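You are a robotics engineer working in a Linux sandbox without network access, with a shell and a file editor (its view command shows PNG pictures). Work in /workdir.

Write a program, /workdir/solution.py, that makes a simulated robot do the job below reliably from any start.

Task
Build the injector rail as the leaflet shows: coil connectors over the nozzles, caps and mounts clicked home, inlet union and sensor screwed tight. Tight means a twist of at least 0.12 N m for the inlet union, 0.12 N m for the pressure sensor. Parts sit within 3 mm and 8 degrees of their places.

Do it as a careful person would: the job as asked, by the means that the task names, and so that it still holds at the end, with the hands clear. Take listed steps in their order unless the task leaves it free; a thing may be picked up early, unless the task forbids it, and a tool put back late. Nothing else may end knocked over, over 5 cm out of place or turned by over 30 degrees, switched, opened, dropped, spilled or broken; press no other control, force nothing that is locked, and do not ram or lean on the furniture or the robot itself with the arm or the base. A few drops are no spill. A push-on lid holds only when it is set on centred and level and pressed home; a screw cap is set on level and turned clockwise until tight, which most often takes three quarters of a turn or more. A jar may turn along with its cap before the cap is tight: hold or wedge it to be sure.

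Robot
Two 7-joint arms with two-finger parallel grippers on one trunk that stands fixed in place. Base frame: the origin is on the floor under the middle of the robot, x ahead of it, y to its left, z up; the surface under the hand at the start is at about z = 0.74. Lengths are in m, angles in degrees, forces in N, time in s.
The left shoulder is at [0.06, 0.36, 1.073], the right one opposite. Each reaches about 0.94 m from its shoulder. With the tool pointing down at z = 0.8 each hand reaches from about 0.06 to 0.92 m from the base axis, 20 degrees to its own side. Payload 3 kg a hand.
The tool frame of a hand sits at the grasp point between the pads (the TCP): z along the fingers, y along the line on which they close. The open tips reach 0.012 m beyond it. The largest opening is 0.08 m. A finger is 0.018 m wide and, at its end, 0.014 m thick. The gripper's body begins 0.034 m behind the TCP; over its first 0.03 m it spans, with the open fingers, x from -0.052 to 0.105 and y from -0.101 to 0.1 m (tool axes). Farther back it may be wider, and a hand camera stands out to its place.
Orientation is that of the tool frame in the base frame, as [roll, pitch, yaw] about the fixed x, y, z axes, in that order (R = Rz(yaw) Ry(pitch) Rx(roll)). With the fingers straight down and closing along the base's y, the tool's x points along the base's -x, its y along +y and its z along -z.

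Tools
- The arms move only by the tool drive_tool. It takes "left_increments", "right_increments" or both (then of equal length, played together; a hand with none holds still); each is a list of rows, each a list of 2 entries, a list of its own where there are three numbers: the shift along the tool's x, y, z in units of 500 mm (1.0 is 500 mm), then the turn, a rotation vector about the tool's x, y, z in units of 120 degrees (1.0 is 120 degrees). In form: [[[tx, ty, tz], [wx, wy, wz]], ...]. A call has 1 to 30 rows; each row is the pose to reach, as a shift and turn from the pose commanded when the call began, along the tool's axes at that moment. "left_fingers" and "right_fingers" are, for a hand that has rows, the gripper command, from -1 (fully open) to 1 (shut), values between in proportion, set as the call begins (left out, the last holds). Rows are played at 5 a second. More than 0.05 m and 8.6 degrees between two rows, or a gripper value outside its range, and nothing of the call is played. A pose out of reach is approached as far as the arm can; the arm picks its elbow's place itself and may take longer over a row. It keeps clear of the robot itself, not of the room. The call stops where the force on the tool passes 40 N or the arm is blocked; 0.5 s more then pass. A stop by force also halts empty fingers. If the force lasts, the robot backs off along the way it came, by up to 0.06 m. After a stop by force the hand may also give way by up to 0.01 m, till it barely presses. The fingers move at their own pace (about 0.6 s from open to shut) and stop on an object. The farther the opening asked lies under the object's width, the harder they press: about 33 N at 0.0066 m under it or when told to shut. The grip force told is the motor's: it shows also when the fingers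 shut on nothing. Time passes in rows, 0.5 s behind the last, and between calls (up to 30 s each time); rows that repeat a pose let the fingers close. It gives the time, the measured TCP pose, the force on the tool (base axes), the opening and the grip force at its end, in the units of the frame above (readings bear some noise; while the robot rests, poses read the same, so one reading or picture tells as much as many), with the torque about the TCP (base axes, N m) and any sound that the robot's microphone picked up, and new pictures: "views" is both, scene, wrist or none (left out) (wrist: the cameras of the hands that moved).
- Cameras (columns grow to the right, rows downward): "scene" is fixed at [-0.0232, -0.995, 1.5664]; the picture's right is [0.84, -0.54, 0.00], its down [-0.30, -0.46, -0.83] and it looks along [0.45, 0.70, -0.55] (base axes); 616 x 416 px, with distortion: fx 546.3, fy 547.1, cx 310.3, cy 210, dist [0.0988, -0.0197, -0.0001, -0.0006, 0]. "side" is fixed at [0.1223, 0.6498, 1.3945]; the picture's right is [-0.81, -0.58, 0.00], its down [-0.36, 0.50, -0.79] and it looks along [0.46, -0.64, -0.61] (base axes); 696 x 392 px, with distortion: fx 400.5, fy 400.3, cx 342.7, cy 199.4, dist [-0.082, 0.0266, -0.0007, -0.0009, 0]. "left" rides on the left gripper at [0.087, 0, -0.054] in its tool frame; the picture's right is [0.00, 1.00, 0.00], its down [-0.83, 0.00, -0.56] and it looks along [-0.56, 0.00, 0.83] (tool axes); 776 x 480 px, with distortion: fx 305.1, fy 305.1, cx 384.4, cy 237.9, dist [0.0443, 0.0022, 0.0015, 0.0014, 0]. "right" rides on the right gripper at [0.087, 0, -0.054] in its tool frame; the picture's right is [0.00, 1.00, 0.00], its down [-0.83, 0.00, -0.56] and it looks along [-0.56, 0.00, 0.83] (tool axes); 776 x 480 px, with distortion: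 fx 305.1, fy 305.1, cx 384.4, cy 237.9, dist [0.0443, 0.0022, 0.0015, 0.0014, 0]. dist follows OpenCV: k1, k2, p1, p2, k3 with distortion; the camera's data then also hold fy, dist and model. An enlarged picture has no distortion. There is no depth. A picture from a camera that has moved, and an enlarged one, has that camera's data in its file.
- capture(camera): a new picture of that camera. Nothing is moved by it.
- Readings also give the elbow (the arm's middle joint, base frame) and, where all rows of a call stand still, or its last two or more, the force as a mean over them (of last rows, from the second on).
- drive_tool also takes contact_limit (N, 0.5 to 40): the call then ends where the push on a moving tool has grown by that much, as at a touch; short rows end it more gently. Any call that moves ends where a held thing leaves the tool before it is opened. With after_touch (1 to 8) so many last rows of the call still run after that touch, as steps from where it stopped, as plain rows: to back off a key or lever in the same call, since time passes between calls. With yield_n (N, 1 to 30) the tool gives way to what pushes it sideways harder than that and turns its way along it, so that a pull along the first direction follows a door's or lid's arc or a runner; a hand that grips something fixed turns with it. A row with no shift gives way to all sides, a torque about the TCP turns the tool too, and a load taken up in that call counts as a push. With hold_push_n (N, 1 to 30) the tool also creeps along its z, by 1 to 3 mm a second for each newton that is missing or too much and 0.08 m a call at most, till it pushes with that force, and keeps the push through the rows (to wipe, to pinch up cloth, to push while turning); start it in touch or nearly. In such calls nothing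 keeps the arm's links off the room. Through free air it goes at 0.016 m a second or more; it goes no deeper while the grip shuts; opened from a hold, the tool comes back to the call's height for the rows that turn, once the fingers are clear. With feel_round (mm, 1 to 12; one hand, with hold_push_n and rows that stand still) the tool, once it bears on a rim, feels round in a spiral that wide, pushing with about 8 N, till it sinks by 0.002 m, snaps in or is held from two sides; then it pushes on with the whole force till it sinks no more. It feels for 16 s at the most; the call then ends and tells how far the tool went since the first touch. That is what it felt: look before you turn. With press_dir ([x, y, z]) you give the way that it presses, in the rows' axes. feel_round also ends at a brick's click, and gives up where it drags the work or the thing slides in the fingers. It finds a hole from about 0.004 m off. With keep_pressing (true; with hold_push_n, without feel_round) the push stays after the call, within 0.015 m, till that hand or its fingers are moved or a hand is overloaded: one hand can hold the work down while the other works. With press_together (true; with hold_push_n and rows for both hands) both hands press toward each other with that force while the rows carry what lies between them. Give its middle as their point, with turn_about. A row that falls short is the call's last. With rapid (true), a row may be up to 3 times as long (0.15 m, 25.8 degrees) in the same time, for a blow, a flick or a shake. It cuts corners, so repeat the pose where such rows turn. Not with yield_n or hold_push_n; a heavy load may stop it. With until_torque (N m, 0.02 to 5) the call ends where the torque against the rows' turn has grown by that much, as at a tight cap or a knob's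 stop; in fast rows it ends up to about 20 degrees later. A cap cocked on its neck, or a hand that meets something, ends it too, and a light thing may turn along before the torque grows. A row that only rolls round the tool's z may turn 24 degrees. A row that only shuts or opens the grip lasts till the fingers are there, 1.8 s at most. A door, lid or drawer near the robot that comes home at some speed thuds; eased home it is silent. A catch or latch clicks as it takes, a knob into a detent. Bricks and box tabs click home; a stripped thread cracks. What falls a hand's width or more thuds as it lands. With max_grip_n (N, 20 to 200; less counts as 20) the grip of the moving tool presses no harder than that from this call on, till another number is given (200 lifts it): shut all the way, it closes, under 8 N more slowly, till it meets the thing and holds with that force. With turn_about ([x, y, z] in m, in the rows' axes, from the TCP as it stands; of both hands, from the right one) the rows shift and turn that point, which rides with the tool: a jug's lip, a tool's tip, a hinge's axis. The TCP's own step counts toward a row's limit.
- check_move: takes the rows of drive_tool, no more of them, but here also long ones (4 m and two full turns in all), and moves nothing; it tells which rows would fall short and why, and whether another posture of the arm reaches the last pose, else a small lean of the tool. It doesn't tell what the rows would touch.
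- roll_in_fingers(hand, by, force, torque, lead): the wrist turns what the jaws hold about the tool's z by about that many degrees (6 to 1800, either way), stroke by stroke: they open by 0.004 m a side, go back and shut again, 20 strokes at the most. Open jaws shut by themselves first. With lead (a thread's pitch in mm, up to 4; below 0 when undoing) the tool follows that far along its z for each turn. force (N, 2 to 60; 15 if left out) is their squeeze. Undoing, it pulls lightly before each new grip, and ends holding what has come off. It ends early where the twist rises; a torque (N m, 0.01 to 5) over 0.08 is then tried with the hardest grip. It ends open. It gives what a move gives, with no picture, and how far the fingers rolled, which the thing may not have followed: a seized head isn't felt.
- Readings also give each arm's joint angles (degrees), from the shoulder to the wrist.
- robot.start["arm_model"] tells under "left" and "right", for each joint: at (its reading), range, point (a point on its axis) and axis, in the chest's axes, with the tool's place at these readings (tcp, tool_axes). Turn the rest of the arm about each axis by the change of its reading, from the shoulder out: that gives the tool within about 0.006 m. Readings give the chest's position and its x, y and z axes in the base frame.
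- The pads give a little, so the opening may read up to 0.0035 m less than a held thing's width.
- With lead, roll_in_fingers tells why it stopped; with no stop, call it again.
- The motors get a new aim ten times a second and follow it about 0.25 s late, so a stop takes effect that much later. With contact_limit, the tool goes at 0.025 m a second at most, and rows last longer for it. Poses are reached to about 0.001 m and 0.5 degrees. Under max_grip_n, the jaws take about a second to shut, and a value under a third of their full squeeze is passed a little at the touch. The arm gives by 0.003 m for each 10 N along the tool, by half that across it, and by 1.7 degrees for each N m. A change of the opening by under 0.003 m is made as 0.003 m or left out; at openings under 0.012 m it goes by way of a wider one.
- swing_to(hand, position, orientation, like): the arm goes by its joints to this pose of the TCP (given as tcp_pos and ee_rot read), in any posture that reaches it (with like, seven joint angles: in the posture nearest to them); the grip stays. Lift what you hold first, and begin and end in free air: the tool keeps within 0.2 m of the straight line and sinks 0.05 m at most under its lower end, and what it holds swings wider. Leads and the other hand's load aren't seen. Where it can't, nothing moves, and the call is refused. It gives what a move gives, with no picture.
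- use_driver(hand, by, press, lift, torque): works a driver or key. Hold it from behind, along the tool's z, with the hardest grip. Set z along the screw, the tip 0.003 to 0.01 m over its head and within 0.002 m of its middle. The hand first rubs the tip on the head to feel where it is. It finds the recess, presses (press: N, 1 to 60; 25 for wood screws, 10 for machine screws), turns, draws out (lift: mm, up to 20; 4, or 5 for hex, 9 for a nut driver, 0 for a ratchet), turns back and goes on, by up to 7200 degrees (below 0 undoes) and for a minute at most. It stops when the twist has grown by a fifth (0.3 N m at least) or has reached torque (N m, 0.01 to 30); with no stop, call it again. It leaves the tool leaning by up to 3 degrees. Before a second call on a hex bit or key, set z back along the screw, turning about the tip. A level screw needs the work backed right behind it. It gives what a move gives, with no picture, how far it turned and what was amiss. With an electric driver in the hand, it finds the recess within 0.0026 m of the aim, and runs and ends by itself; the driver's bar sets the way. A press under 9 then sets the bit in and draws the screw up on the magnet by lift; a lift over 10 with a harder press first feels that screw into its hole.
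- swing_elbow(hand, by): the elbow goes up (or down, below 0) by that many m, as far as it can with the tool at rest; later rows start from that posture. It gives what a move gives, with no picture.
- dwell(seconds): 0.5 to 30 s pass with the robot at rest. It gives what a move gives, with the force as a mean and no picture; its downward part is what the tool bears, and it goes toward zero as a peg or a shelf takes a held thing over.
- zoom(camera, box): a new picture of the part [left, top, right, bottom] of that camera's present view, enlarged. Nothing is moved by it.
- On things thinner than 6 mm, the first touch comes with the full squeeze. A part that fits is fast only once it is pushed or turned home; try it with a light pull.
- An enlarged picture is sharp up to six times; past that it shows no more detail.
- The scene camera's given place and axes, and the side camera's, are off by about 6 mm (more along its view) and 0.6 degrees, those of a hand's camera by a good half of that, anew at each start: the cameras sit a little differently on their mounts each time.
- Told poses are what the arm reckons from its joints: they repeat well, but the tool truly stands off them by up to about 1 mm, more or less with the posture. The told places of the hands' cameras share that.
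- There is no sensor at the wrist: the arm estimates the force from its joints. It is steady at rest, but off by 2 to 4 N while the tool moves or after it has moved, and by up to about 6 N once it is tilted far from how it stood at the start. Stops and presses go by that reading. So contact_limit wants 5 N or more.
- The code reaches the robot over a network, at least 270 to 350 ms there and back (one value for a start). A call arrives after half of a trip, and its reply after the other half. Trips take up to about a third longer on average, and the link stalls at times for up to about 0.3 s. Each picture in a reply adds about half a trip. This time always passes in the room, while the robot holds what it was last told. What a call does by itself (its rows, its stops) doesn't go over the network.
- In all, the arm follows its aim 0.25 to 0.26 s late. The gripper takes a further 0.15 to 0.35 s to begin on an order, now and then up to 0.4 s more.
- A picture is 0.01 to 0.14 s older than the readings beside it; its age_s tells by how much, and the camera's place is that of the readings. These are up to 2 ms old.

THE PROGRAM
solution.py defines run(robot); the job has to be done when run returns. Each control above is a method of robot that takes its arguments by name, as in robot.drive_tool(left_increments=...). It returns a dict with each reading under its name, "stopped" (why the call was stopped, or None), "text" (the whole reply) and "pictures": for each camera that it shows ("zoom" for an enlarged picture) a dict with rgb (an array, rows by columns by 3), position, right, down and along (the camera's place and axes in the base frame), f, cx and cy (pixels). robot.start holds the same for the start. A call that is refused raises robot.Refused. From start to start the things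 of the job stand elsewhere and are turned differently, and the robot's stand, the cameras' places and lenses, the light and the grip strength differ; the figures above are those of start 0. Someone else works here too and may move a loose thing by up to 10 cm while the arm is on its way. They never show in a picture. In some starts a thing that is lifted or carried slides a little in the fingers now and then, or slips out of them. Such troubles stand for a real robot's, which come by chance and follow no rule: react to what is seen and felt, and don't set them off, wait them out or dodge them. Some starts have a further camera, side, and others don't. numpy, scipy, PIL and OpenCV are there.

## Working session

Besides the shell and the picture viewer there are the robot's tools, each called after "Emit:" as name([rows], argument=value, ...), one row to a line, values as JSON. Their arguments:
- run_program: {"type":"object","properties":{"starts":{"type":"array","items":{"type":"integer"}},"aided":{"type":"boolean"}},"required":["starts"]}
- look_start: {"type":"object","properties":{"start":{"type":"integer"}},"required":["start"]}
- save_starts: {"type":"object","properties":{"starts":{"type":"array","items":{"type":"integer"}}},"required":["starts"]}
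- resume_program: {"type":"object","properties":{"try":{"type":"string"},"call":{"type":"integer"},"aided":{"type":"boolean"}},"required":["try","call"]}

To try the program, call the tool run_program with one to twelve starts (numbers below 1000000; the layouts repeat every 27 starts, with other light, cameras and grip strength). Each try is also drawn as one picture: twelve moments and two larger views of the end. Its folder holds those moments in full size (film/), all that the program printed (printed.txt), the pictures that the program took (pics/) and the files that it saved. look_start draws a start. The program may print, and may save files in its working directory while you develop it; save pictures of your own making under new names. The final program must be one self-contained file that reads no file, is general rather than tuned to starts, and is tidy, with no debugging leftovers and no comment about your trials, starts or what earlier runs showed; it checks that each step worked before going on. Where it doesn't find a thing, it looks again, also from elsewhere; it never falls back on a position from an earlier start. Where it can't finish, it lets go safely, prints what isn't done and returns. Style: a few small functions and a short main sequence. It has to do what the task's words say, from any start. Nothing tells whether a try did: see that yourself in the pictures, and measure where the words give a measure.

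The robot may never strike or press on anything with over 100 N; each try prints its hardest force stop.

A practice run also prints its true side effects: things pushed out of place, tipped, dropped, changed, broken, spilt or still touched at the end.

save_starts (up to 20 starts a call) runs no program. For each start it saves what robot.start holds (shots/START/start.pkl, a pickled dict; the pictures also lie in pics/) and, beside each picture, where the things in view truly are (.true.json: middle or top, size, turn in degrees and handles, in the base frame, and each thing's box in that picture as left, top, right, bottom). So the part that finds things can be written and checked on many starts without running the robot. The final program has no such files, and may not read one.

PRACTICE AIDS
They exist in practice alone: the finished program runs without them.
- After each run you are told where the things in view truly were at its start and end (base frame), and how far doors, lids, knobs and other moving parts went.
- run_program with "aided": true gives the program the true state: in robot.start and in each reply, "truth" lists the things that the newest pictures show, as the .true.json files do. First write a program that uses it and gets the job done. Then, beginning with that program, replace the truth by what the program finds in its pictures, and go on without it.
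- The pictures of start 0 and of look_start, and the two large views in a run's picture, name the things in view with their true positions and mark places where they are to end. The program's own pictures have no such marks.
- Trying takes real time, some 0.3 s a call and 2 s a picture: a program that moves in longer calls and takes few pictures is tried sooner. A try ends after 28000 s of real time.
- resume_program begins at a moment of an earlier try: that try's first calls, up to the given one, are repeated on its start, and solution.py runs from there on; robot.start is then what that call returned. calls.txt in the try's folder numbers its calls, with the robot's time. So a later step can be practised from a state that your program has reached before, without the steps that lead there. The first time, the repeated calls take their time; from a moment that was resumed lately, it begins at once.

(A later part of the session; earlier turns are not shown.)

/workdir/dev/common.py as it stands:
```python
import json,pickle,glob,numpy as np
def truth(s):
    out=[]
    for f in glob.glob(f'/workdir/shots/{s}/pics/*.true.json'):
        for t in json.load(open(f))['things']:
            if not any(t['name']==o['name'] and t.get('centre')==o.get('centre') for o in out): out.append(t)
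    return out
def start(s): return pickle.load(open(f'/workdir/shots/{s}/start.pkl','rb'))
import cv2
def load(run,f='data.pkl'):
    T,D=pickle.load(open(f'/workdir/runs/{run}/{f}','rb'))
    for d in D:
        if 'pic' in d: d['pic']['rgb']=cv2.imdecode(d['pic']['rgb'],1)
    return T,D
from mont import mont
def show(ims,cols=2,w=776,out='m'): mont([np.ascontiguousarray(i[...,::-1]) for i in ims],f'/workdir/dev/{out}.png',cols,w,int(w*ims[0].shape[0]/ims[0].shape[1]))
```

Emit:
run_program(starts=[387,388,389,390,391,392,393,394,395,396,397,398])

```text
start 387: the program ran to its end; ended at 1491 s after 634 calls; force stops 0; side effects: none; picture: runs/047_start387/film.png
truly, at the start (base frame, m): rail body middle [0.768, -0.015, 0.771], turned 25.0 degrees; plunger middle [0.449, -0.251, 0.757], turned 128.0 degrees; injector coil middle [0.829, 0.174, 0.754], turned -89.0 degrees; plunger middle [0.666, -0.446, 0.757], turned 68.0 degrees; injector coil middle [0.667, 0.265, 0.754], turned -4.0 degrees; plunger middle [0.616, -0.076, 0.757], turned -127.0 degrees; injector coil middle [0.792, 0.117, 0.754], turned 50.0 degrees; plunger middle [0.673, -0.147, 0.757], turned -32.0 degrees; injector coil middle [0.477, 0.42, 0.754], turned 79.0 degrees; rubber mount middle [0.793, -0.231, 0.75], turned -121.0 degrees; rubber mount middle [0.615, -0.157, 0.75], turned -137.0 degrees; inlet union middle [0.793, -0.33, 0.749], turned -179.0 degrees; pressure sensor middle [0.418, -0.152, 0.751], turned -42.0 degrees; coil cap middle [0.601, 0.115, 0.748], turned 149.0 degrees; coil cap middle [0.548, -0.05, 0.748], turned -20.0 degrees; coil cap middle [0.81, 0.44, 0.748], turned -174.0 degrees
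truly, at the end (base frame, m): rail body middle [0.712, -0.023, 0.771], turned 57.0 degrees; plunger middle [0.731, -0.015, 0.79], turned 127.0 degrees; injector coil middle [0.755, 0.011, 0.781], turned 57.0 degrees; plunger middle [0.694, -0.072, 0.79], turned 95.0 degrees; injector coil middle [0.718, -0.047, 0.781], turned 57.0 degrees; plunger middle [0.75, 0.014, 0.79], turned -100.0 degrees; injector coil middle [0.736, -0.018, 0.781], turned 58.0 degrees; plunger middle [0.713, -0.043, 0.79], turned -49.0 degrees; injector coil middle [0.699, -0.076, 0.781], turned 58.0 degrees; rubber mount middle [0.649, -0.056, 0.763], turned -38.0 degrees; rubber mount middle [0.716, 0.048, 0.763], turned -47.0 degrees; inlet union middle [0.67, -0.11, 0.781], turned -78.0 degrees; pressure sensor middle [0.774, 0.051, 0.781], turned 7.0 degrees; coil cap middle [0.713, -0.044, 0.803], turned 145.0 degrees; coil cap middle [0.694, -0.072, 0.803], turned 21.0 degrees; coil cap middle [0.749, 0.013, 0.803], turned 165.0 degrees
The rail is built.

start 388: the program ran to its end; ended at 1767 s after 764 calls; force stops 0; side effects: none; picture: runs/047_start388/film.png
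truly, at the start (base frame, m): rail body middle [0.438, 0.139, 0.771], turned -59.0 degrees; plunger middle [0.656, -0.221, 0.757], turned -176.0 degrees; injector coil middle [0.614, 0.424, 0.754], turned 46.0 degrees; plunger middle [0.563, -0.044, 0.757], turned -147.0 degrees; injector coil middle [0.503, 0.435, 0.754], turned 35.0 degrees; plunger middle [0.389, -0.172, 0.757], turned 101.0 degrees; injector coil middle [0.696, 0.232, 0.754], turned 82.0 degrees; plunger middle [0.698, -0.267, 0.757], turned 17.0 degrees; injector coil middle [0.465, 0.36, 0.754], turned 153.0 degrees; rubber mount middle [0.712, -0.074, 0.75], turned -60.0 degrees; rubber mount middle [0.454, -0.047, 0.75], turned -147.0 degrees; inlet union middle [0.78, -0.128, 0.749], turned 4.0 degrees; pressure sensor middle [0.615, 0.029, 0.751], turned -11.0 degrees; coil cap middle [0.754, 0.042, 0.748], turned 21.0 degrees; coil cap middle [0.643, 0.128, 0.748], turned -152.0 degrees; coil cap middle [0.725, 0.33, 0.748], turned 106.0 degrees
truly, at the end (base frame, m): rail body middle [0.439, 0.141, 0.771], turned -62.0 degrees; plunger middle [0.42, 0.15, 0.79], turned 95.0 degrees; injector coil middle [0.416, 0.148, 0.781], turned -62.0 degrees; plunger middle [0.405, 0.18, 0.79], turned -167.0 degrees; injector coil middle [0.399, 0.178, 0.781], turned -62.0 degrees; plunger middle [0.453, 0.091, 0.79], turned 157.0 degrees; injector coil middle [0.448, 0.088, 0.781], turned -62.0 degrees; plunger middle [0.437, 0.12, 0.79], turned 59.0 degrees; injector coil middle [0.432, 0.117, 0.781], turned -62.0 degrees; rubber mount middle [0.499, 0.103, 0.763], turned -151.0 degrees; rubber mount middle [0.441, 0.212, 0.763], turned -136.0 degrees; inlet union middle [0.383, 0.22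, 0.781], turned -92.0 degrees; pressure sensor middle [0.474, 0.051, 0.781], turned 163.0 degrees; coil cap middle [0.453, 0.09, 0.803], turned -57.0 degrees; coil cap middle [0.405, 0.18, 0.803], turned -167.0 degrees; coil cap middle [0.437, 0.12, 0.803], turned 45.0 degrees
Setback: the plunger slipped out of the left hand.
Setback: the coil slipped out of the left hand.
The rail is built.

start 389: the program ran to its end; ended at 1984 s after 835 calls; force stops 0; side effects: none; picture: runs/047_start389/film.png
truly, at the start (base frame, m): rail body middle [0.558, -0.055, 0.771], turned 3.0 degrees; plunger middle [0.617, -0.216, 0.757], turned 114.0 degrees; injector coil middle [0.694, 0.051, 0.754], turned -15.0 degrees; plunger middle [0.495, -0.448, 0.757], turned -12.0 degrees; injector coil middle [0.62, 0.394, 0.754], turned 32.0 degrees; plunger middle [0.585, -0.164, 0.757], turned -129.0 degrees; injector coil middle [0.75, 0.017, 0.754], turned -58.0 degrees; plunger middle [0.687, -0.249, 0.757], turned 98.0 degrees; injector coil middle [0.618, 0.243, 0.754], turned -19.0 degrees; rubber mount middle [0.481, -0.393, 0.75], turned 110.0 degrees; rubber mount middle [0.654, -0.318, 0.75], turned 1.0 degrees; inlet union middle [0.745, -0.173, 0.749], turned 94.0 degrees; pressure sensor middle [0.454, -0.332, 0.751], turned -14.0 degrees; coil cap middle [0.366, 0.234, 0.748], turned 42.0 degrees; coil cap middle [0.699, 0.149, 0.748], turned -90.0 degrees; coil cap middle [0.563, 0.057, 0.748], turned -108.0 degrees
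truly, at the end (base frame, m): rail body middle [0.575, -0.051, 0.771], turned -4.0 degrees; plunger middle [0.522, -0.059, 0.79], turned 124.0 degrees; injector coil middle [0.591, -0.07, 0.781], turned -3.0 degrees; plunger middle [0.625, -0.067, 0.79], turned 29.0 degrees; injector coil middle [0.557, -0.067, 0.781], turned -4.0 degrees; plunger middle [0.556, -0.062, 0.79], turned -105.0 degrees; injector coil middle [0.625, -0.073, 0.781], turned -2.0 degrees; plunger middle [0.591, -0.064, 0.79], turned 109.0 degrees; injector coil middle [0.522, -0.065, 0.781], turned -4.0 degrees; rubber mount middle [0.515, -0.012, 0.763], turned -92.0 degrees; rubber mount middle [0.639, -0.02, 0.763], turned -111.0 degrees; inlet union middle [0.478, -0.056, 0.781], turned -124.0 degrees; pressure sensor middle [0.669, -0.07, 0.781], turned -4.0 degrees; coil cap middle [0.625, -0.067, 0.803], turned 68.0 degrees; coil cap middle [0.591, -0.064, 0.803], turned -78.0 degrees; coil cap middle [0.523, -0.059, 0.803], turned -108.0 degrees
The rail is built.

start 390: the program ran to its end; ended at 1560 s after 669 calls; force stops 0; side effects: none; picture: runs/047_start390/film.png
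truly, at the start (base frame, m): rail body middle [0.525, -0.033, 0.771], turned 79.0 degrees; plunger middle [0.585, -0.333, 0.757], turned 35.0 degrees; injector coil middle [0.69, 0.163, 0.754], turned 53.0 degrees; plunger middle [0.755, -0.1, 0.757], turned -12.0 degrees; injector coil middle [0.592, 0.341, 0.754], turned -164.0 degrees; plunger middle [0.632, -0.059, 0.757], turned -44.0 degrees; injector coil middle [0.498, 0.252, 0.754], turned -98.0 degrees; plunger middle [0.693, -0.128, 0.757], turned 56.0 degrees; injector coil middle [0.823, 0.262, 0.754], turned -121.0 degrees; rubber mount middle [0.558, -0.246, 0.75], turned -103.0 degrees; rubber mount middle [0.639, -0.103, 0.75], turned -141.0 degrees; inlet union middle [0.5, -0.35, 0.749], turned 96.0 degrees; pressure sensor middle [0.719, 0.028, 0.751], turned 92.0 degrees; coil cap middle [0.803, -0.003, 0.748], turned 64.0 degrees; coil cap middle [0.768, 0.166, 0.748], turned -96.0 degrees; coil cap middle [0.632, 0.147, 0.748], turned -59.0 degrees
truly, at the end (base frame, m): rail body middle [0.537, -0.036, 0.771], turned 70.0 degrees; plunger middle [0.53, -0.088, 0.79], turned 44.0 degrees; injector coil middle [0.547, -0.058, 0.781], turned 69.0 degrees; plunger middle [0.566, 0.008, 0.79], turned -44.0 degrees; injector coil middle [0.536, -0.09, 0.781], turned 70.0 degrees; plunger middle [0.542, -0.056, 0.79], turned -6.0 degrees; injector coil middle [0.559, -0.026, 0.781], turned 69.0 degrees; plunger middle [0.554, -0.024, 0.79], turned 51.0 degrees; injector coil middle [0.572, 0.006, 0.781], turned 69.0 degrees; rubber mount middle [0.482, -0.081, 0.763], turned -22.0 degrees; rubber mount middle [0.526, 0.035, 0.763], turned -35.0 degrees; inlet union middle [0.514, -0.13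, 0.781], turned 40.0 degrees; pressure sensor middle [0.581, 0.05, 0.781], turned 19.0 degrees; coil cap middle [0.554, -0.024, 0.803], turned 89.0 degrees; coil cap middle [0.566, 0.008, 0.803], turned 178.0 degrees; coil cap middle [0.53, -0.087, 0.803], turned -68.0 degrees
Setback: the right hand did not get hold of the inlet union.
Setback: the cap slipped out of the left hand.
The rail is built.

start 391: the program ran to its end; ended at 1632 s after 694 calls; force stops 0; side effects: none; picture: runs/047_start391/film.png
truly, at the start (base frame, m): rail body middle [0.619, 0.058, 0.771], turned -92.0 degrees; plunger middle [0.68, -0.225, 0.757], turned -162.0 degrees; injector coil middle [0.49, 0.052, 0.754], turned -32.0 degrees; plunger middle [0.594, -0.09, 0.757], turned 175.0 degrees; injector coil middle [0.709, 0.19, 0.754], turned -17.0 degrees; plunger middle [0.663, -0.134, 0.757], turned -116.0 degrees; injector coil middle [0.606, 0.267, 0.754], turned -145.0 degrees; plunger middle [0.666, -0.173, 0.757], turned -108.0 degrees; injector coil middle [0.719, 0.355, 0.754], turned -111.0 degrees; rubber mount middle [0.424, -0.347, 0.75], turned -120.0 degrees; rubber mount middle [0.726, -0.292, 0.75], turned 117.0 degrees; inlet union middle [0.749, -0.088, 0.749], turned 105.0 degrees; pressure sensor middle [0.707, -0.145, 0.751], turned 23.0 degrees; coil cap middle [0.532, -0.031, 0.748], turned 142.0 degrees; coil cap middle [0.394, 0.193, 0.748], turned 80.0 degrees; coil cap middle [0.717, 0.289, 0.748], turned 106.0 degrees
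truly, at the end (base frame, m): rail body middle [0.622, 0.059, 0.771], turned -93.0 degrees; plunger middle [0.61, 0.042, 0.79], turned -122.0 degrees; injector coil middle [0.604, 0.042, 0.781], turned -93.0 degrees; plunger middle [0.612, 0.076, 0.79], turned 171.0 degrees; injector coil middle [0.609, 0.111, 0.781], turned -93.0 degrees; plunger middle [0.608, 0.008, 0.79], turned -87.0 degrees; injector coil middle [0.607, 0.077, 0.781], turned -93.0 degrees; plunger middle [0.614, 0.111, 0.79], turned -111.0 degrees; injector coil middle [0.602, 0.008, 0.781], turned -93.0 degrees; rubber mount middle [0.662, 0.119, 0.763], turned -3.0 degrees; rubber mount middle [0.654, -0.005, 0.763], turned -105.0 degrees; inlet union middle [0.617, 0.155, 0.781], turned -49.0 degrees; pressure sensor middle [0.605, -0.036, 0.781], turned 27.0 degrees; coil cap middle [0.608, 0.009, 0.803], turned 49.0 degrees; coil cap middle [0.61, 0.043, 0.803], turned 77.0 degrees; coil cap middle [0.612, 0.076, 0.803], turned 43.0 degrees
Setback: the right hand did not get hold of the rubber mount.
The rail is built.

start 392: the program ran to its end; ended at 1526 s after 656 calls; force stops 0; side effects: none; picture: runs/047_start392/film.png
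truly, at the start (base frame, m): rail body middle [0.724, 0.01, 0.771], turned -94.0 degrees; plunger middle [0.821, -0.042, 0.757], turned -122.0 degrees; injector coil middle [0.601, 0.275, 0.754], turned -13.0 degrees; plunger middle [0.593, -0.091, 0.757], turned 16.0 degrees; injector coil middle [0.845, 0.179, 0.754], turned -38.0 degrees; plunger middle [0.467, -0.17, 0.757], turned -18.0 degrees; injector coil middle [0.593, 0.417, 0.754], turned 161.0 degrees; plunger middle [0.871, -0.234, 0.757], turned 0.0 degrees; injector coil middle [0.649, 0.336, 0.754], turned -157.0 degrees; rubber mount middle [0.628, -0.408, 0.75], turned 159.0 degrees; rubber mount middle [0.59, -0.218, 0.75], turned 85.0 degrees; inlet union middle [0.566, 0.08, 0.749], turned 89.0 degrees; pressure sensor middle [0.573, -0.001, 0.751], turned -135.0 degrees; coil cap middle [0.802, 0.325, 0.748], turned 105.0 degrees; coil cap middle [0.697, 0.174, 0.748], turned 165.0 degrees; coil cap middle [0.503, 0.085, 0.748], turned 12.0 degrees
truly, at the end (base frame, m): rail body middle [0.725, 0.013, 0.771], turned -96.0 degrees; plunger middle [0.711, -0.003, 0.79], turned -124.0 degrees; injector coil middle [0.714, 0.066, 0.781], turned -97.0 degrees; plunger middle [0.72, 0.065, 0.79], turned -8.0 degrees; injector coil middle [0.702, -0.036, 0.781], turned -96.0 degrees; plunger middle [0.716, 0.031, 0.79], turned 4.0 degrees; injector coil middle [0.71, 0.032, 0.781], turned -97.0 degrees; plunger middle [0.707, -0.037, 0.79], turned 40.0 degrees; injector coil middle [0.706, -0.002, 0.781], turned -97.0 degrees; rubber mount middle [0.767, 0.071, 0.763], turned -8.0 degrees; rubber mount middle [0.753, -0.053, 0.763], turned -173.0 degrees; inlet union middle [0.724, 0.11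, 0.781], turned -52.0 degrees; pressure sensor middle [0.703, -0.081, 0.781], turned 143.0 degrees; coil cap middle [0.712, -0.002, 0.803], turned 95.0 degrees; coil cap middle [0.719, 0.065, 0.803], turned 174.0 degrees; coil cap middle [0.715, 0.031, 0.803], turned 7.0 degrees
Setback: the left hand did not get hold of the rubber mount.
Setback: the rubber mount slipped out of the left hand.
The rail is built.

start 393: the program ran to its end; ended at 1647 s after 707 calls; force stops 0; side effects: none; picture: runs/047_start393/film.png
truly, at the start (base frame, m): rail body middle [0.647, -0.098, 0.771], turned 22.0 degrees; plunger middle [0.721, -0.473, 0.757], turned 143.0 degrees; injector coil middle [0.641, 0.122, 0.754], turned -131.0 degrees; plunger middle [0.474, -0.126, 0.757], turned -50.0 degrees; injector coil middle [0.497, 0.359, 0.754], turned 58.0 degrees; plunger middle [0.769, -0.296, 0.757], turned 136.0 degrees; injector coil middle [0.462, 0.065, 0.754], turned 127.0 degrees; plunger middle [0.447, -0.392, 0.757], turned 41.0 degrees; injector coil middle [0.455, 0.136, 0.754], turned -31.0 degrees; rubber mount middle [0.474, -0.232, 0.75], turned -101.0 degrees; rubber mount middle [0.701, -0.283, 0.75], turned 110.0 degrees; inlet union middle [0.656, 0.056, 0.749], turned 37.0 degrees; pressure sensor middle [0.409, -0.147, 0.751], turned 128.0 degrees; coil cap middle [0.631, 0.336, 0.748], turned 73.0 degrees; coil cap middle [0.731, 0.096, 0.748], turned 106.0 degrees; coil cap middle [0.646, 0.217, 0.748], turned 120.0 degrees
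truly, at the end (base frame, m): rail body middle [0.613, -0.111, 0.771], turned 36.0 degrees; plunger middle [0.606, -0.13, 0.79], turned 153.0 degrees; injector coil middle [0.666, -0.095, 0.781], turned 37.0 degrees; plunger middle [0.579, -0.151, 0.79], turned -102.0 degrees; injector coil middle [0.61, -0.135, 0.781], turned 36.0 degrees; plunger middle [0.662, -0.091, 0.79], turned 141.0 degrees; injector coil middle [0.582, -0.155, 0.781], turned 36.0 degrees; plunger middle [0.634, -0.11, 0.79], turned 47.0 degrees; injector coil middle [0.638, -0.115, 0.781], turned 37.0 degrees; rubber mount middle [0.542, -0.118, 0.763], turned -55.0 degrees; rubber mount middle [0.643, -0.046, 0.763], turned -68.0 degrees; inlet union middle [0.542, -0.176, 0.781], turned 80.0 degrees; pressure sensor middle [0.698, -0.064, 0.781], turned -9.0 degrees; coil cap middle [0.606, -0.13, 0.803], turned 76.0 degrees; coil cap middle [0.662, -0.09, 0.803], turned 112.0 degrees; coil cap middle [0.634, -0.11, 0.803], turned 125.0 degrees
The rail is built.

start 394: the program ran to its end; ended at 1417 s after 585 calls; force stops 0; side effects: none; picture: runs/047_start394/film.png
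truly, at the start (base frame, m): rail body middle [0.661, 0.04, 0.771], turned -90.0 degrees; plunger middle [0.571, -0.001, 0.757], turned 120.0 degrees; injector coil middle [0.567, 0.163, 0.754], turned 20.0 degrees; plunger middle [0.503, 0.067, 0.757], turned -150.0 degrees; injector coil middle [0.622, 0.369, 0.754], turned 75.0 degrees; plunger middle [0.747, 0.154, 0.757], turned 106.0 degrees; injector coil middle [0.509, 0.123, 0.754], turned -16.0 degrees; plunger middle [0.735, -0.046, 0.757], turned -174.0 degrees; injector coil middle [0.523, 0.433, 0.754], turned 99.0 degrees; rubber mount middle [0.524, -0.044, 0.75], turned 72.0 degrees; rubber mount middle [0.719, -0.164, 0.75], turned -142.0 degrees; inlet union middle [0.486, -0.168, 0.749], turned -81.0 degrees; pressure sensor middle [0.753, -0.277, 0.751], turned 95.0 degrees; coil cap middle [0.559, 0.039, 0.748], turned -144.0 degrees; coil cap middle [0.64, 0.436, 0.748], turned 27.0 degrees; coil cap middle [0.804, 0.344, 0.748], turned 43.0 degrees
truly, at the end (base frame, m): rail body middle [0.665, 0.044, 0.771], turned -89.0 degrees; plunger middle [0.653, 0.026, 0.79], turned 105.0 degrees; injector coil middle [0.649, -0.008, 0.781], turned -89.0 degrees; plunger middle [0.653, 0.095, 0.79], turned -166.0 degrees; injector coil middle [0.648, 0.06, 0.781], turned -89.0 degrees; plunger middle [0.653, 0.06, 0.79], turned 106.0 degrees; injector coil middle [0.647, 0.094, 0.781], turned -89.0 degrees; plunger middle [0.654, -0.008, 0.79], turned -127.0 degrees; injector coil middle [0.648, 0.026, 0.781], turned -88.0 degrees; rubber mount middle [0.702, -0.018, 0.763], turned 1.0 degrees; rubber mount middle [0.699, 0.106, 0.763], turned 1.0 degrees; inlet union middle [0.652, 0.139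, 0.781], turned -44.0 degrees; pressure sensor middle [0.655, -0.053, 0.781], turned 31.0 degrees; coil cap middle [0.654, 0.026, 0.803], turned 142.0 degrees; coil cap middle [0.653, 0.06, 0.803], turned 25.0 degrees; coil cap middle [0.654, -0.008, 0.803], turned 47.0 degrees
The rail is built.

start 395: the program ran to its end; ended at 1826 s after 739 calls; force stops 0; side effects: none; picture: runs/047_start395/film.png
truly, at the start (base frame, m): rail body middle [0.512, -0.101, 0.771], turned 122.0 degrees; plunger middle [0.712, -0.335, 0.757], turned -146.0 degrees; injector coil middle [0.697, -0.178, 0.754], turned 41.0 degrees; plunger middle [0.69, -0.487, 0.757], turned -119.0 degrees; injector coil middle [0.679, 0.17, 0.754], turned -135.0 degrees; plunger middle [0.478, -0.378, 0.757], turned -150.0 degrees; injector coil middle [0.625, 0.295, 0.754], turned 29.0 degrees; plunger middle [0.724, -0.307, 0.757], turned 23.0 degrees; injector coil middle [0.741, 0.013, 0.754], turned -89.0 degrees; rubber mount middle [0.663, -0.354, 0.75], turned -97.0 degrees; rubber mount middle [0.775, -0.325, 0.75], turned 120.0 degrees; inlet union middle [0.499, -0.471, 0.749], turned -97.0 degrees; pressure sensor middle [0.674, -0.091, 0.751], turned -87.0 degrees; coil cap middle [0.492, 0.198, 0.748], turned 23.0 degrees; coil cap middle [0.412, 0.242, 0.748], turned 142.0 degrees; coil cap middle [0.67, 0.1, 0.748], turned 78.0 degrees
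truly, at the end (base frame, m): rail body middle [0.516, -0.103, 0.771], turned 116.0 degrees; plunger middle [0.504, -0.051, 0.79], turned -16.0 degrees; injector coil middle [0.555, -0.141, 0.781], turned 115.0 degrees; plunger middle [0.55, -0.144, 0.79], turned -63.0 degrees; injector coil middle [0.525, -0.079, 0.781], turned 116.0 degrees; plunger middle [0.52, -0.082, 0.79], turned -155.0 degrees; injector coil middle [0.54, -0.111, 0.781], turned 115.0 degrees; plunger middle [0.535, -0.113, 0.79], turned 33.0 degrees; injector coil middle [0.51, -0.049, 0.781], turned 117.0 degrees; rubber mount middle [0.512, -0.174, 0.763], turned 61.0 degrees; rubber mount middle [0.457, -0.063, 0.763], turned 16.0 degrees; inlet union middle [0.569, -0.184, 0.781], turned 42.0 degrees; pressure sensor middle [0.484, -0.012, 0.781], turned 121.0 degrees; coil cap middle [0.534, -0.113, 0.803], turned -35.0 degrees; coil cap middle [0.519, -0.082, 0.803], turned 152.0 degrees; coil cap middle [0.549, -0.143, 0.803], turned 80.0 degrees
Setback: the pressure sensor slipped out of the left hand.
Setback: the plunger slipped out of the right hand.
The rail is built.

start 396: the program ran to its end; ended at 1685 s after 719 calls; force stops 0; side effects: none; picture: runs/047_start396/film.png
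truly, at the start (base frame, m): rail body middle [0.678, -0.062, 0.771], turned -173.0 degrees; plunger middle [0.7, -0.462, 0.757], turned -88.0 degrees; injector coil middle [0.654, 0.06, 0.754], turned -164.0 degrees; plunger middle [0.508, -0.312, 0.757], turned 149.0 degrees; injector coil middle [0.582, 0.092, 0.754], turned 81.0 degrees; plunger middle [0.647, -0.168, 0.757], turned 104.0 degrees; injector coil middle [0.679, 0.199, 0.754], turned 144.0 degrees; plunger middle [0.521, -0.2, 0.757], turned 31.0 degrees; injector coil middle [0.565, 0.348, 0.754], turned 143.0 degrees; rubber mount middle [0.763, -0.167, 0.75], turned -172.0 degrees; rubber mount middle [0.804, -0.233, 0.75], turned -77.0 degrees; inlet union middle [0.782, -0.313, 0.749], turned -27.0 degrees; pressure sensor middle [0.442, -0.232, 0.751], turned 156.0 degrees; coil cap middle [0.572, 0.248, 0.748], turned -40.0 degrees; coil cap middle [0.761, 0.087, 0.748], turned 104.0 degrees; coil cap middle [0.71, 0.265, 0.748], turned -172.0 degrees
truly, at the end (base frame, m): rail body middle [0.692, -0.06, 0.771], turned -178.0 degrees; injector coil middle [0.64, -0.044, 0.781], turned -178.0 degrees; injector coil middle [0.675, -0.043, 0.781], turned -178.0 degrees; plunger middle [0.64, -0.05, 0.79], turned 77.0 degrees; injector coil middle [0.708, -0.042, 0.781], turned -178.0 degrees; injector coil middle [0.742, -0.041, 0.781], turned -178.0 degrees; rubber mount middle [0.755, -0.093, 0.763], turned 73.0 degrees; rubber mount middle [0.631, -0.097, 0.763], turned -123.0 degrees; inlet union middle [0.787, -0.045, 0.781], turned 62.0 degrees; pressure sensor middle [0.595, -0.051, 0.781], turned -13.0 degrees; coil cap middle [0.708, -0.048, 0.803], turned -37.0 degrees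; coil cap middle [0.64, -0.05, 0.803], turned 91.0 degrees; coil cap middle [0.674, -0.049, 0.803], turned -170.0 degrees; coil cap middle [0.742, -0.047, 0.803], turned -132.0 degrees; parts plate middle [0.625, -0.285, 0.747], turned -90.0 degrees
The rail is built.

start 397: the program ran to its end; ended at 1397 s after 604 calls; force stops 0; side effects: none; picture: runs/047_start397/film.png
truly, at the start (base frame, m): rail body middle [0.48, 0.081, 0.771], turned 62.0 degrees; plunger middle [0.749, -0.093, 0.757], turned -128.0 degrees; injector coil middle [0.647, 0.264, 0.754], turned -144.0 degrees; plunger middle [0.631, 0.046, 0.757], turned 123.0 degrees; injector coil middle [0.665, 0.117, 0.754], turned 147.0 degrees; plunger middle [0.671, -0.049, 0.757], turned 20.0 degrees; injector coil middle [0.563, 0.284, 0.754], turned 8.0 degrees; plunger middle [0.601, 0.047, 0.757], turned 152.0 degrees; injector coil middle [0.571, 0.353, 0.754], turned 68.0 degrees; rubber mount middle [0.694, -0.299, 0.75], turned 82.0 degrees; rubber mount middle [0.428, -0.118, 0.75], turned 65.0 degrees; inlet union middle [0.437, -0.339, 0.749], turned 67.0 degrees; pressure sensor middle [0.424, -0.23, 0.751], turned 76.0 degrees; coil cap middle [0.764, -0.036, 0.748], turned -68.0 degrees; coil cap middle [0.643, 0.472, 0.748], turned 134.0 degrees; coil cap middle [0.705, 0.183, 0.748], turned 84.0 degrees
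truly, at the end (base frame, m): rail body middle [0.482, 0.08, 0.771], turned 60.0 degrees; plunger middle [0.518, 0.119, 0.79], turned -64.0 degrees; injector coil middle [0.472, 0.027, 0.781], turned 61.0 degrees; plunger middle [0.484, 0.059, 0.79], turned 77.0 degrees; injector coil middle [0.507, 0.086, 0.781], turned 61.0 degrees; plunger middle [0.501, 0.089, 0.79], turned 22.0 degrees; injector coil middle [0.523, 0.116, 0.781], turned 61.0 degrees; plunger middle [0.467, 0.03, 0.79], turned 136.0 degrees; injector coil middle [0.489, 0.056, 0.781], turned 61.0 degrees; rubber mount middle [0.421, 0.044, 0.763], turned -29.0 degrees; rubber mount middle [0.482, 0.152, 0.763], turned -63.0 degrees; inlet union middle [0.445, -0.009, 0.781], turned -76.0 degrees; pressure sensor middle [0.54, 0.158, 0.781], turned 16.0 degrees; coil cap middle [0.518, 0.119, 0.803], turned -112.0 degrees; coil cap middle [0.467, 0.03, 0.803], turned 104.0 degrees; coil cap middle [0.501, 0.089, 0.803], turned -20.0 degrees
The rail is built.

start 398: the program ran to its end; ended at 1579 s after 638 calls; force stops 0; side effects: none; picture: runs/047_start398/film.png
truly, at the start (base frame, m): rail body middle [0.743, 0.065, 0.771], turned -89.0 degrees; plunger middle [0.441, -0.116, 0.757], turned 86.0 degrees; injector coil middle [0.866, 0.024, 0.754], turned 166.0 degrees; plunger middle [0.501, 0.045, 0.757], turned 91.0 degrees; injector coil middle [0.557, 0.513, 0.754], turned 63.0 degrees; plunger middle [0.554, -0.036, 0.757], turned 133.0 degrees; injector coil middle [0.516, 0.096, 0.754], turned -132.0 degrees; plunger middle [0.824, -0.367, 0.757], turned 22.0 degrees; injector coil middle [0.538, 0.162, 0.754], turned -101.0 degrees; rubber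 mount middle [0.632, -0.067, 0.75], turned -12.0 degrees; rubber mount middle [0.795, -0.283, 0.75], turned -150.0 degrees; inlet union middle [0.578, 0.018, 0.749], turned 23.0 degrees; pressure sensor middle [0.771, -0.141, 0.751], turned 68.0 degrees; coil cap middle [0.833, 0.358, 0.748], turned 80.0 degrees; coil cap middle [0.589, 0.244, 0.748], turned 162.0 degrees; coil cap middle [0.596, 0.371, 0.748], turned -18.0 degrees
truly, at the end (base frame, m): rail body middle [0.736, 0.058, 0.771], turned -103.0 degrees; plunger middle [0.721, 0.044, 0.79], turned 101.0 degrees; injector coil middle [0.708, 0.012, 0.781], turned -102.0 degrees; plunger middle [0.736, 0.111, 0.79], turned 65.0 degrees; injector coil middle [0.715, 0.045, 0.781], turned -103.0 degrees; plunger middle [0.728, 0.077, 0.79], turned 134.0 degrees; injector coil middle [0.723, 0.078, 0.781], turned -103.0 degrees; plunger middle [0.713, 0.011, 0.79], turned 69.0 degrees; injector coil middle [0.73, 0.112, 0.781], turned -103.0 degrees; rubber mount middle [0.756, -0.01, 0.763], turned -29.0 degrees; rubber mount middle [0.784, 0.111, 0.763], turned -14.0 degrees; inlet union middle [0.746, 0.154, 0.781], turned -58.0 degrees; pressure sensor middle [0.703, -0.033, 0.781], turned 32.0 degrees; coil cap middle [0.713, 0.011, 0.803], turned 68.0 degrees; coil cap middle [0.736, 0.111, 0.803], turned 164.0 degrees; coil cap middle [0.728, 0.077, 0.803], turned -31.0 degrees
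Setback: the left hand did not get hold of the coil.
The rail is built.
```

```bash
cd /workdir; cmp solution.py dev/final_047.py && echo same; wc -l solution.py; ls; ls -d */*047* 2>/dev/null | head -20
```

```text
same
1754 solution.py
dev
pics
runs
shots
solution.py
start0
dev/e_047.py
dev/final_047.py
runs/047_start387
runs/047_start388
runs/047_start389
runs/047_start390
runs/047_start391
runs/047_start392
runs/047_start393
runs/047_start394
runs/047_start395
runs/047_start396
runs/047_start397
runs/047_start398
```

```bash
cd /workdir; cat dev/pp.py
```

```text
038: weak grips (316,318) slip on a tight part, triggers not consecutive; 4 triggers IN TOTAL was always at the thread's end with rail turned <=5deg
039: tighten with seat.resisted>=4 + relax before opening: 8/8 at thread end, rail <=9deg. Next: full unaided batches from 336
040 (unaided 336-347): 10/12; 341 dropped coil not recognised; 342 union 'slipped', rail moved out of reach; 40N stops in 343, 346
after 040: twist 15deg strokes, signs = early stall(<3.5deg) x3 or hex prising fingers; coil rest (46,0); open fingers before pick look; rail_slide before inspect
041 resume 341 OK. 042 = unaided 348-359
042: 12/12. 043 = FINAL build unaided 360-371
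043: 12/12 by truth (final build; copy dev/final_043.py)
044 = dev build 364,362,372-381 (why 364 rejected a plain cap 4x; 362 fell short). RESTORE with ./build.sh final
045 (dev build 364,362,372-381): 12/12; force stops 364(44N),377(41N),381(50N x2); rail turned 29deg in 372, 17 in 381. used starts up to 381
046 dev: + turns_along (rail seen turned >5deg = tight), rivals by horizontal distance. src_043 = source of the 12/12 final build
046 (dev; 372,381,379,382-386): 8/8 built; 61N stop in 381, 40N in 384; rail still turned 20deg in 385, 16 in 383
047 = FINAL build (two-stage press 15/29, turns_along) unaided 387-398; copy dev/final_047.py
"pp.py cols width files...: montage of png pictures"
import sys,cv2,numpy as np
from common import show
ims=[]
for f in sys.argv[3:]:
    im=np.ascontiguousarray(cv2.imread(f)[...,::-1]); cv2.putText(im,f.split('start')[-1].replace('/pics','')[:-4],(5,28),0,0.9,(255,255,0),2); ims.append(im)
show(ims,int(sys.argv[1]),int(sys.argv[2]))
```

```bash
cd /workdir; ls runs/047_start387 runs/047_start387/film; ls runs/047_start387/pics | tail -8; for s in $(seq 387 398); do echo "== $s"; tail -4 runs/047_start$s/printed.txt; done
```

```text
runs/047_start387:
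calls.txt
film
film.png
pics
printed.txt
solution.py

runs/047_start387/film:
00_0s.png
01_53s.png
02_90s.png
03_156s.png
04_225s.png
05_315s.png
06_501s.png
07_692s.png
08_976s.png
09_1140s.png
10_1340s.png
11_1491s.png
678_zoom.json
678_zoom.png
679_zoom.json
679_zoom.png
687_zoom.json
687_zoom.png
688_zoom.json
688_zoom.png
== 387
The rail is built.
== 388
Setback: the plunger slipped out of the left hand.
Setback: the coil slipped out of the left hand.
The rail is built.
== 389
The rail is built.
== 390
Setback: the right hand did not get hold of the inlet union.
Setback: the cap slipped out of the left hand.
The rail is built.
== 391
Setback: the right hand did not get hold of the rubber mount.
The rail is built.
== 392
Setback: the left hand did not get hold of the rubber mount.
Setback: the rubber mount slipped out of the left hand.
The rail is built.
== 393
The rail is built.
== 394
The rail is built.
== 395
Setback: the pressure sensor slipped out of the left hand.
Setback: the plunger slipped out of the right hand.
The rail is built.
== 396
The rail is built.
== 397
The rail is built.
== 398
Setback: the left hand did not get hold of the coil.
The rail is built.
```

```bash
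cd /workdir/dev; fs=""; for s in $(seq 387 398); do f=$(ls ../runs/047_start$s/pics/*_zoom.png | sort -V | tail -1); fs="$fs $f"; done; python pp.py 4 480 $fs; ls -la m.png
```

```text
-rw-r--r-- 1 agent agent 2477834 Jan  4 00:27 m.png
```

View /workdir/dev/m.png

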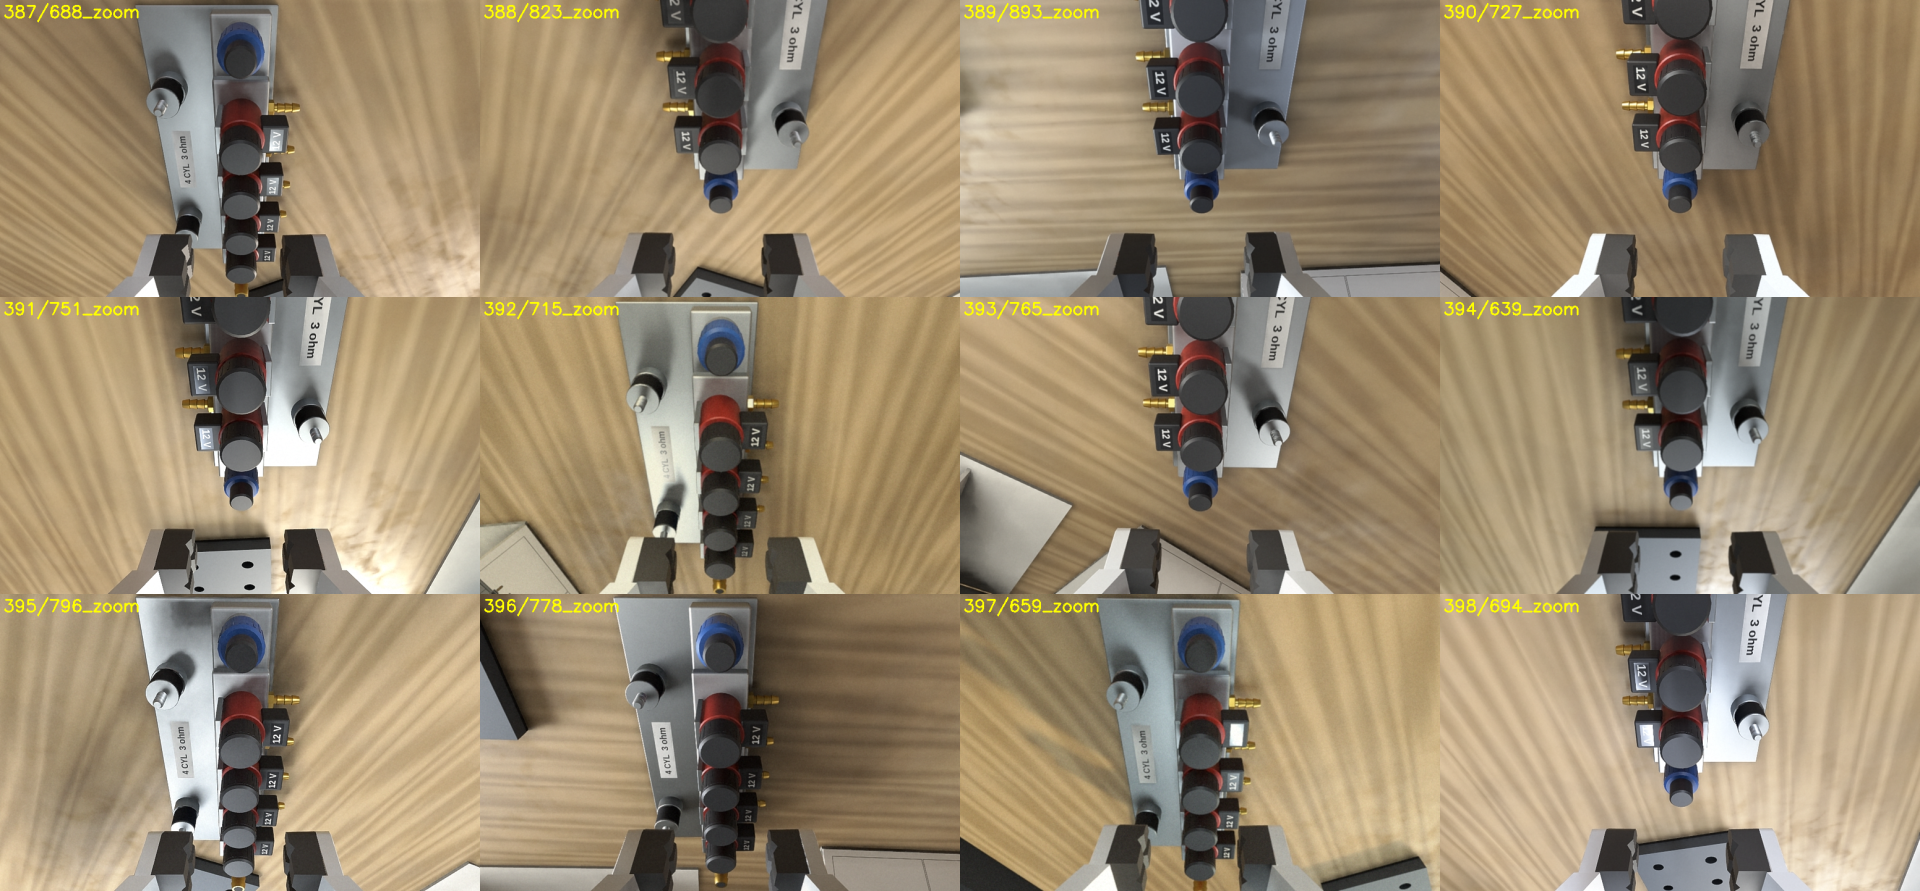

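View /workdir/runs/047_start387/film.png

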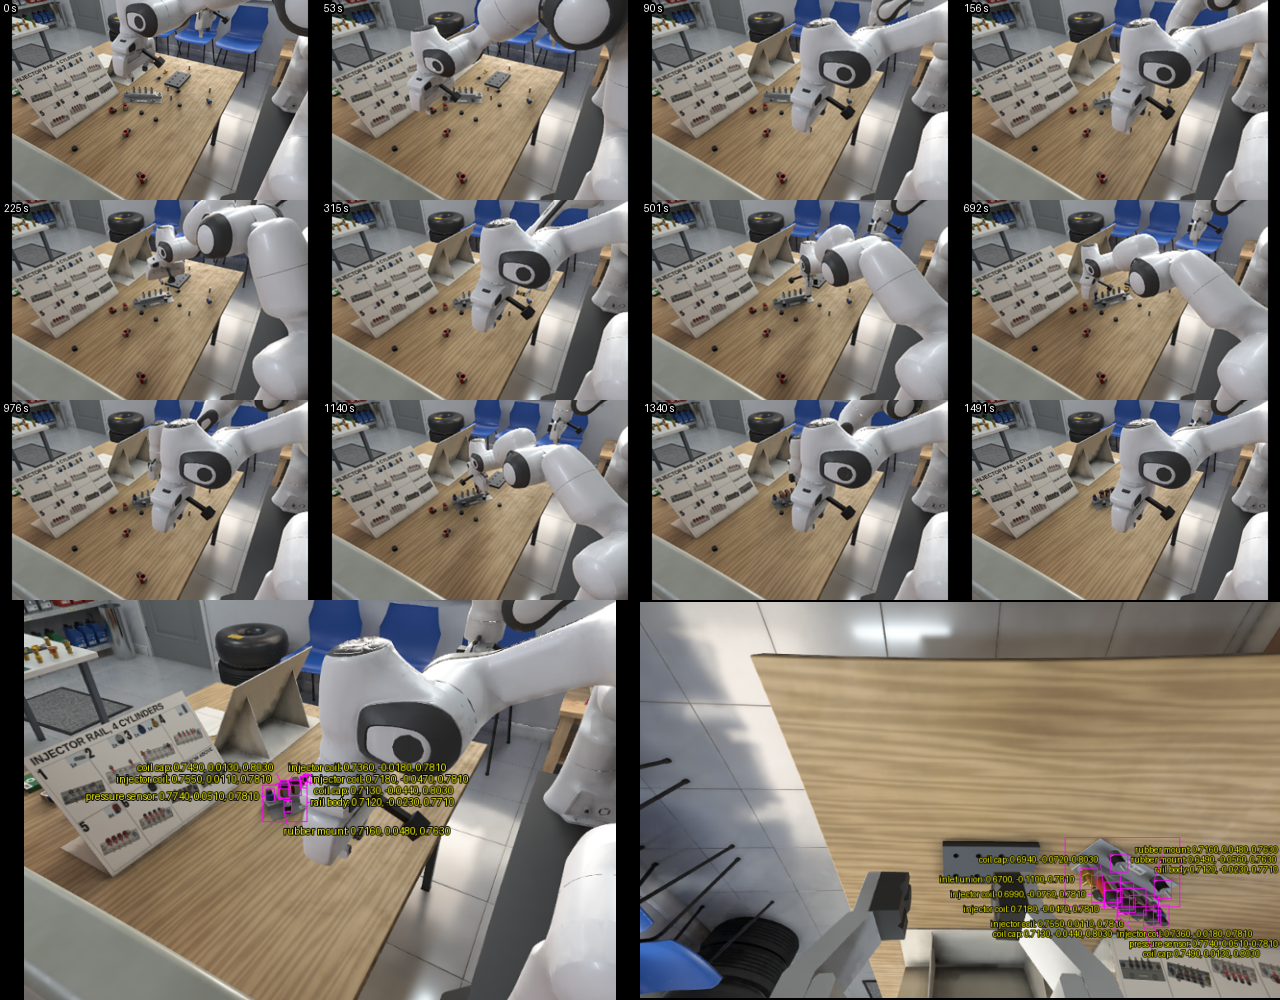

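```bash
cd /workdir/dev; fs=""; for s in 388 389 390 391 393 394 398; do for f in $(ls ../runs/047_start$s/pics/*_zoom.png | sort -V | tail -4 | head -3); do fs="$fs $f"; done; done; python pp.py 6 330 $fs; for s in $(seq 387 398); do echo $s $(grep -ci "snap\|click" ../runs/047_start$s/calls.txt) $(grep -ci "crack" ../runs/047_start$s/calls.txt) $(wc -l < ../runs/047_start$s/calls.txt); done; tail -3 ../runs/047_start387/calls.txt | cut -c1-300
```

```text
387 0 0 633
388 0 0 763
389 0 0 834
390 0 0 668
391 0 0 693
392 0 0 655
393 0 0 707
394 0 0 584
395 0 0 739
396 0 0 718
397 0 0 603
398 0 0 636
631 1485.8 s zoom
632 1487.1 s zoom
633 1491.1 s swing_to
```

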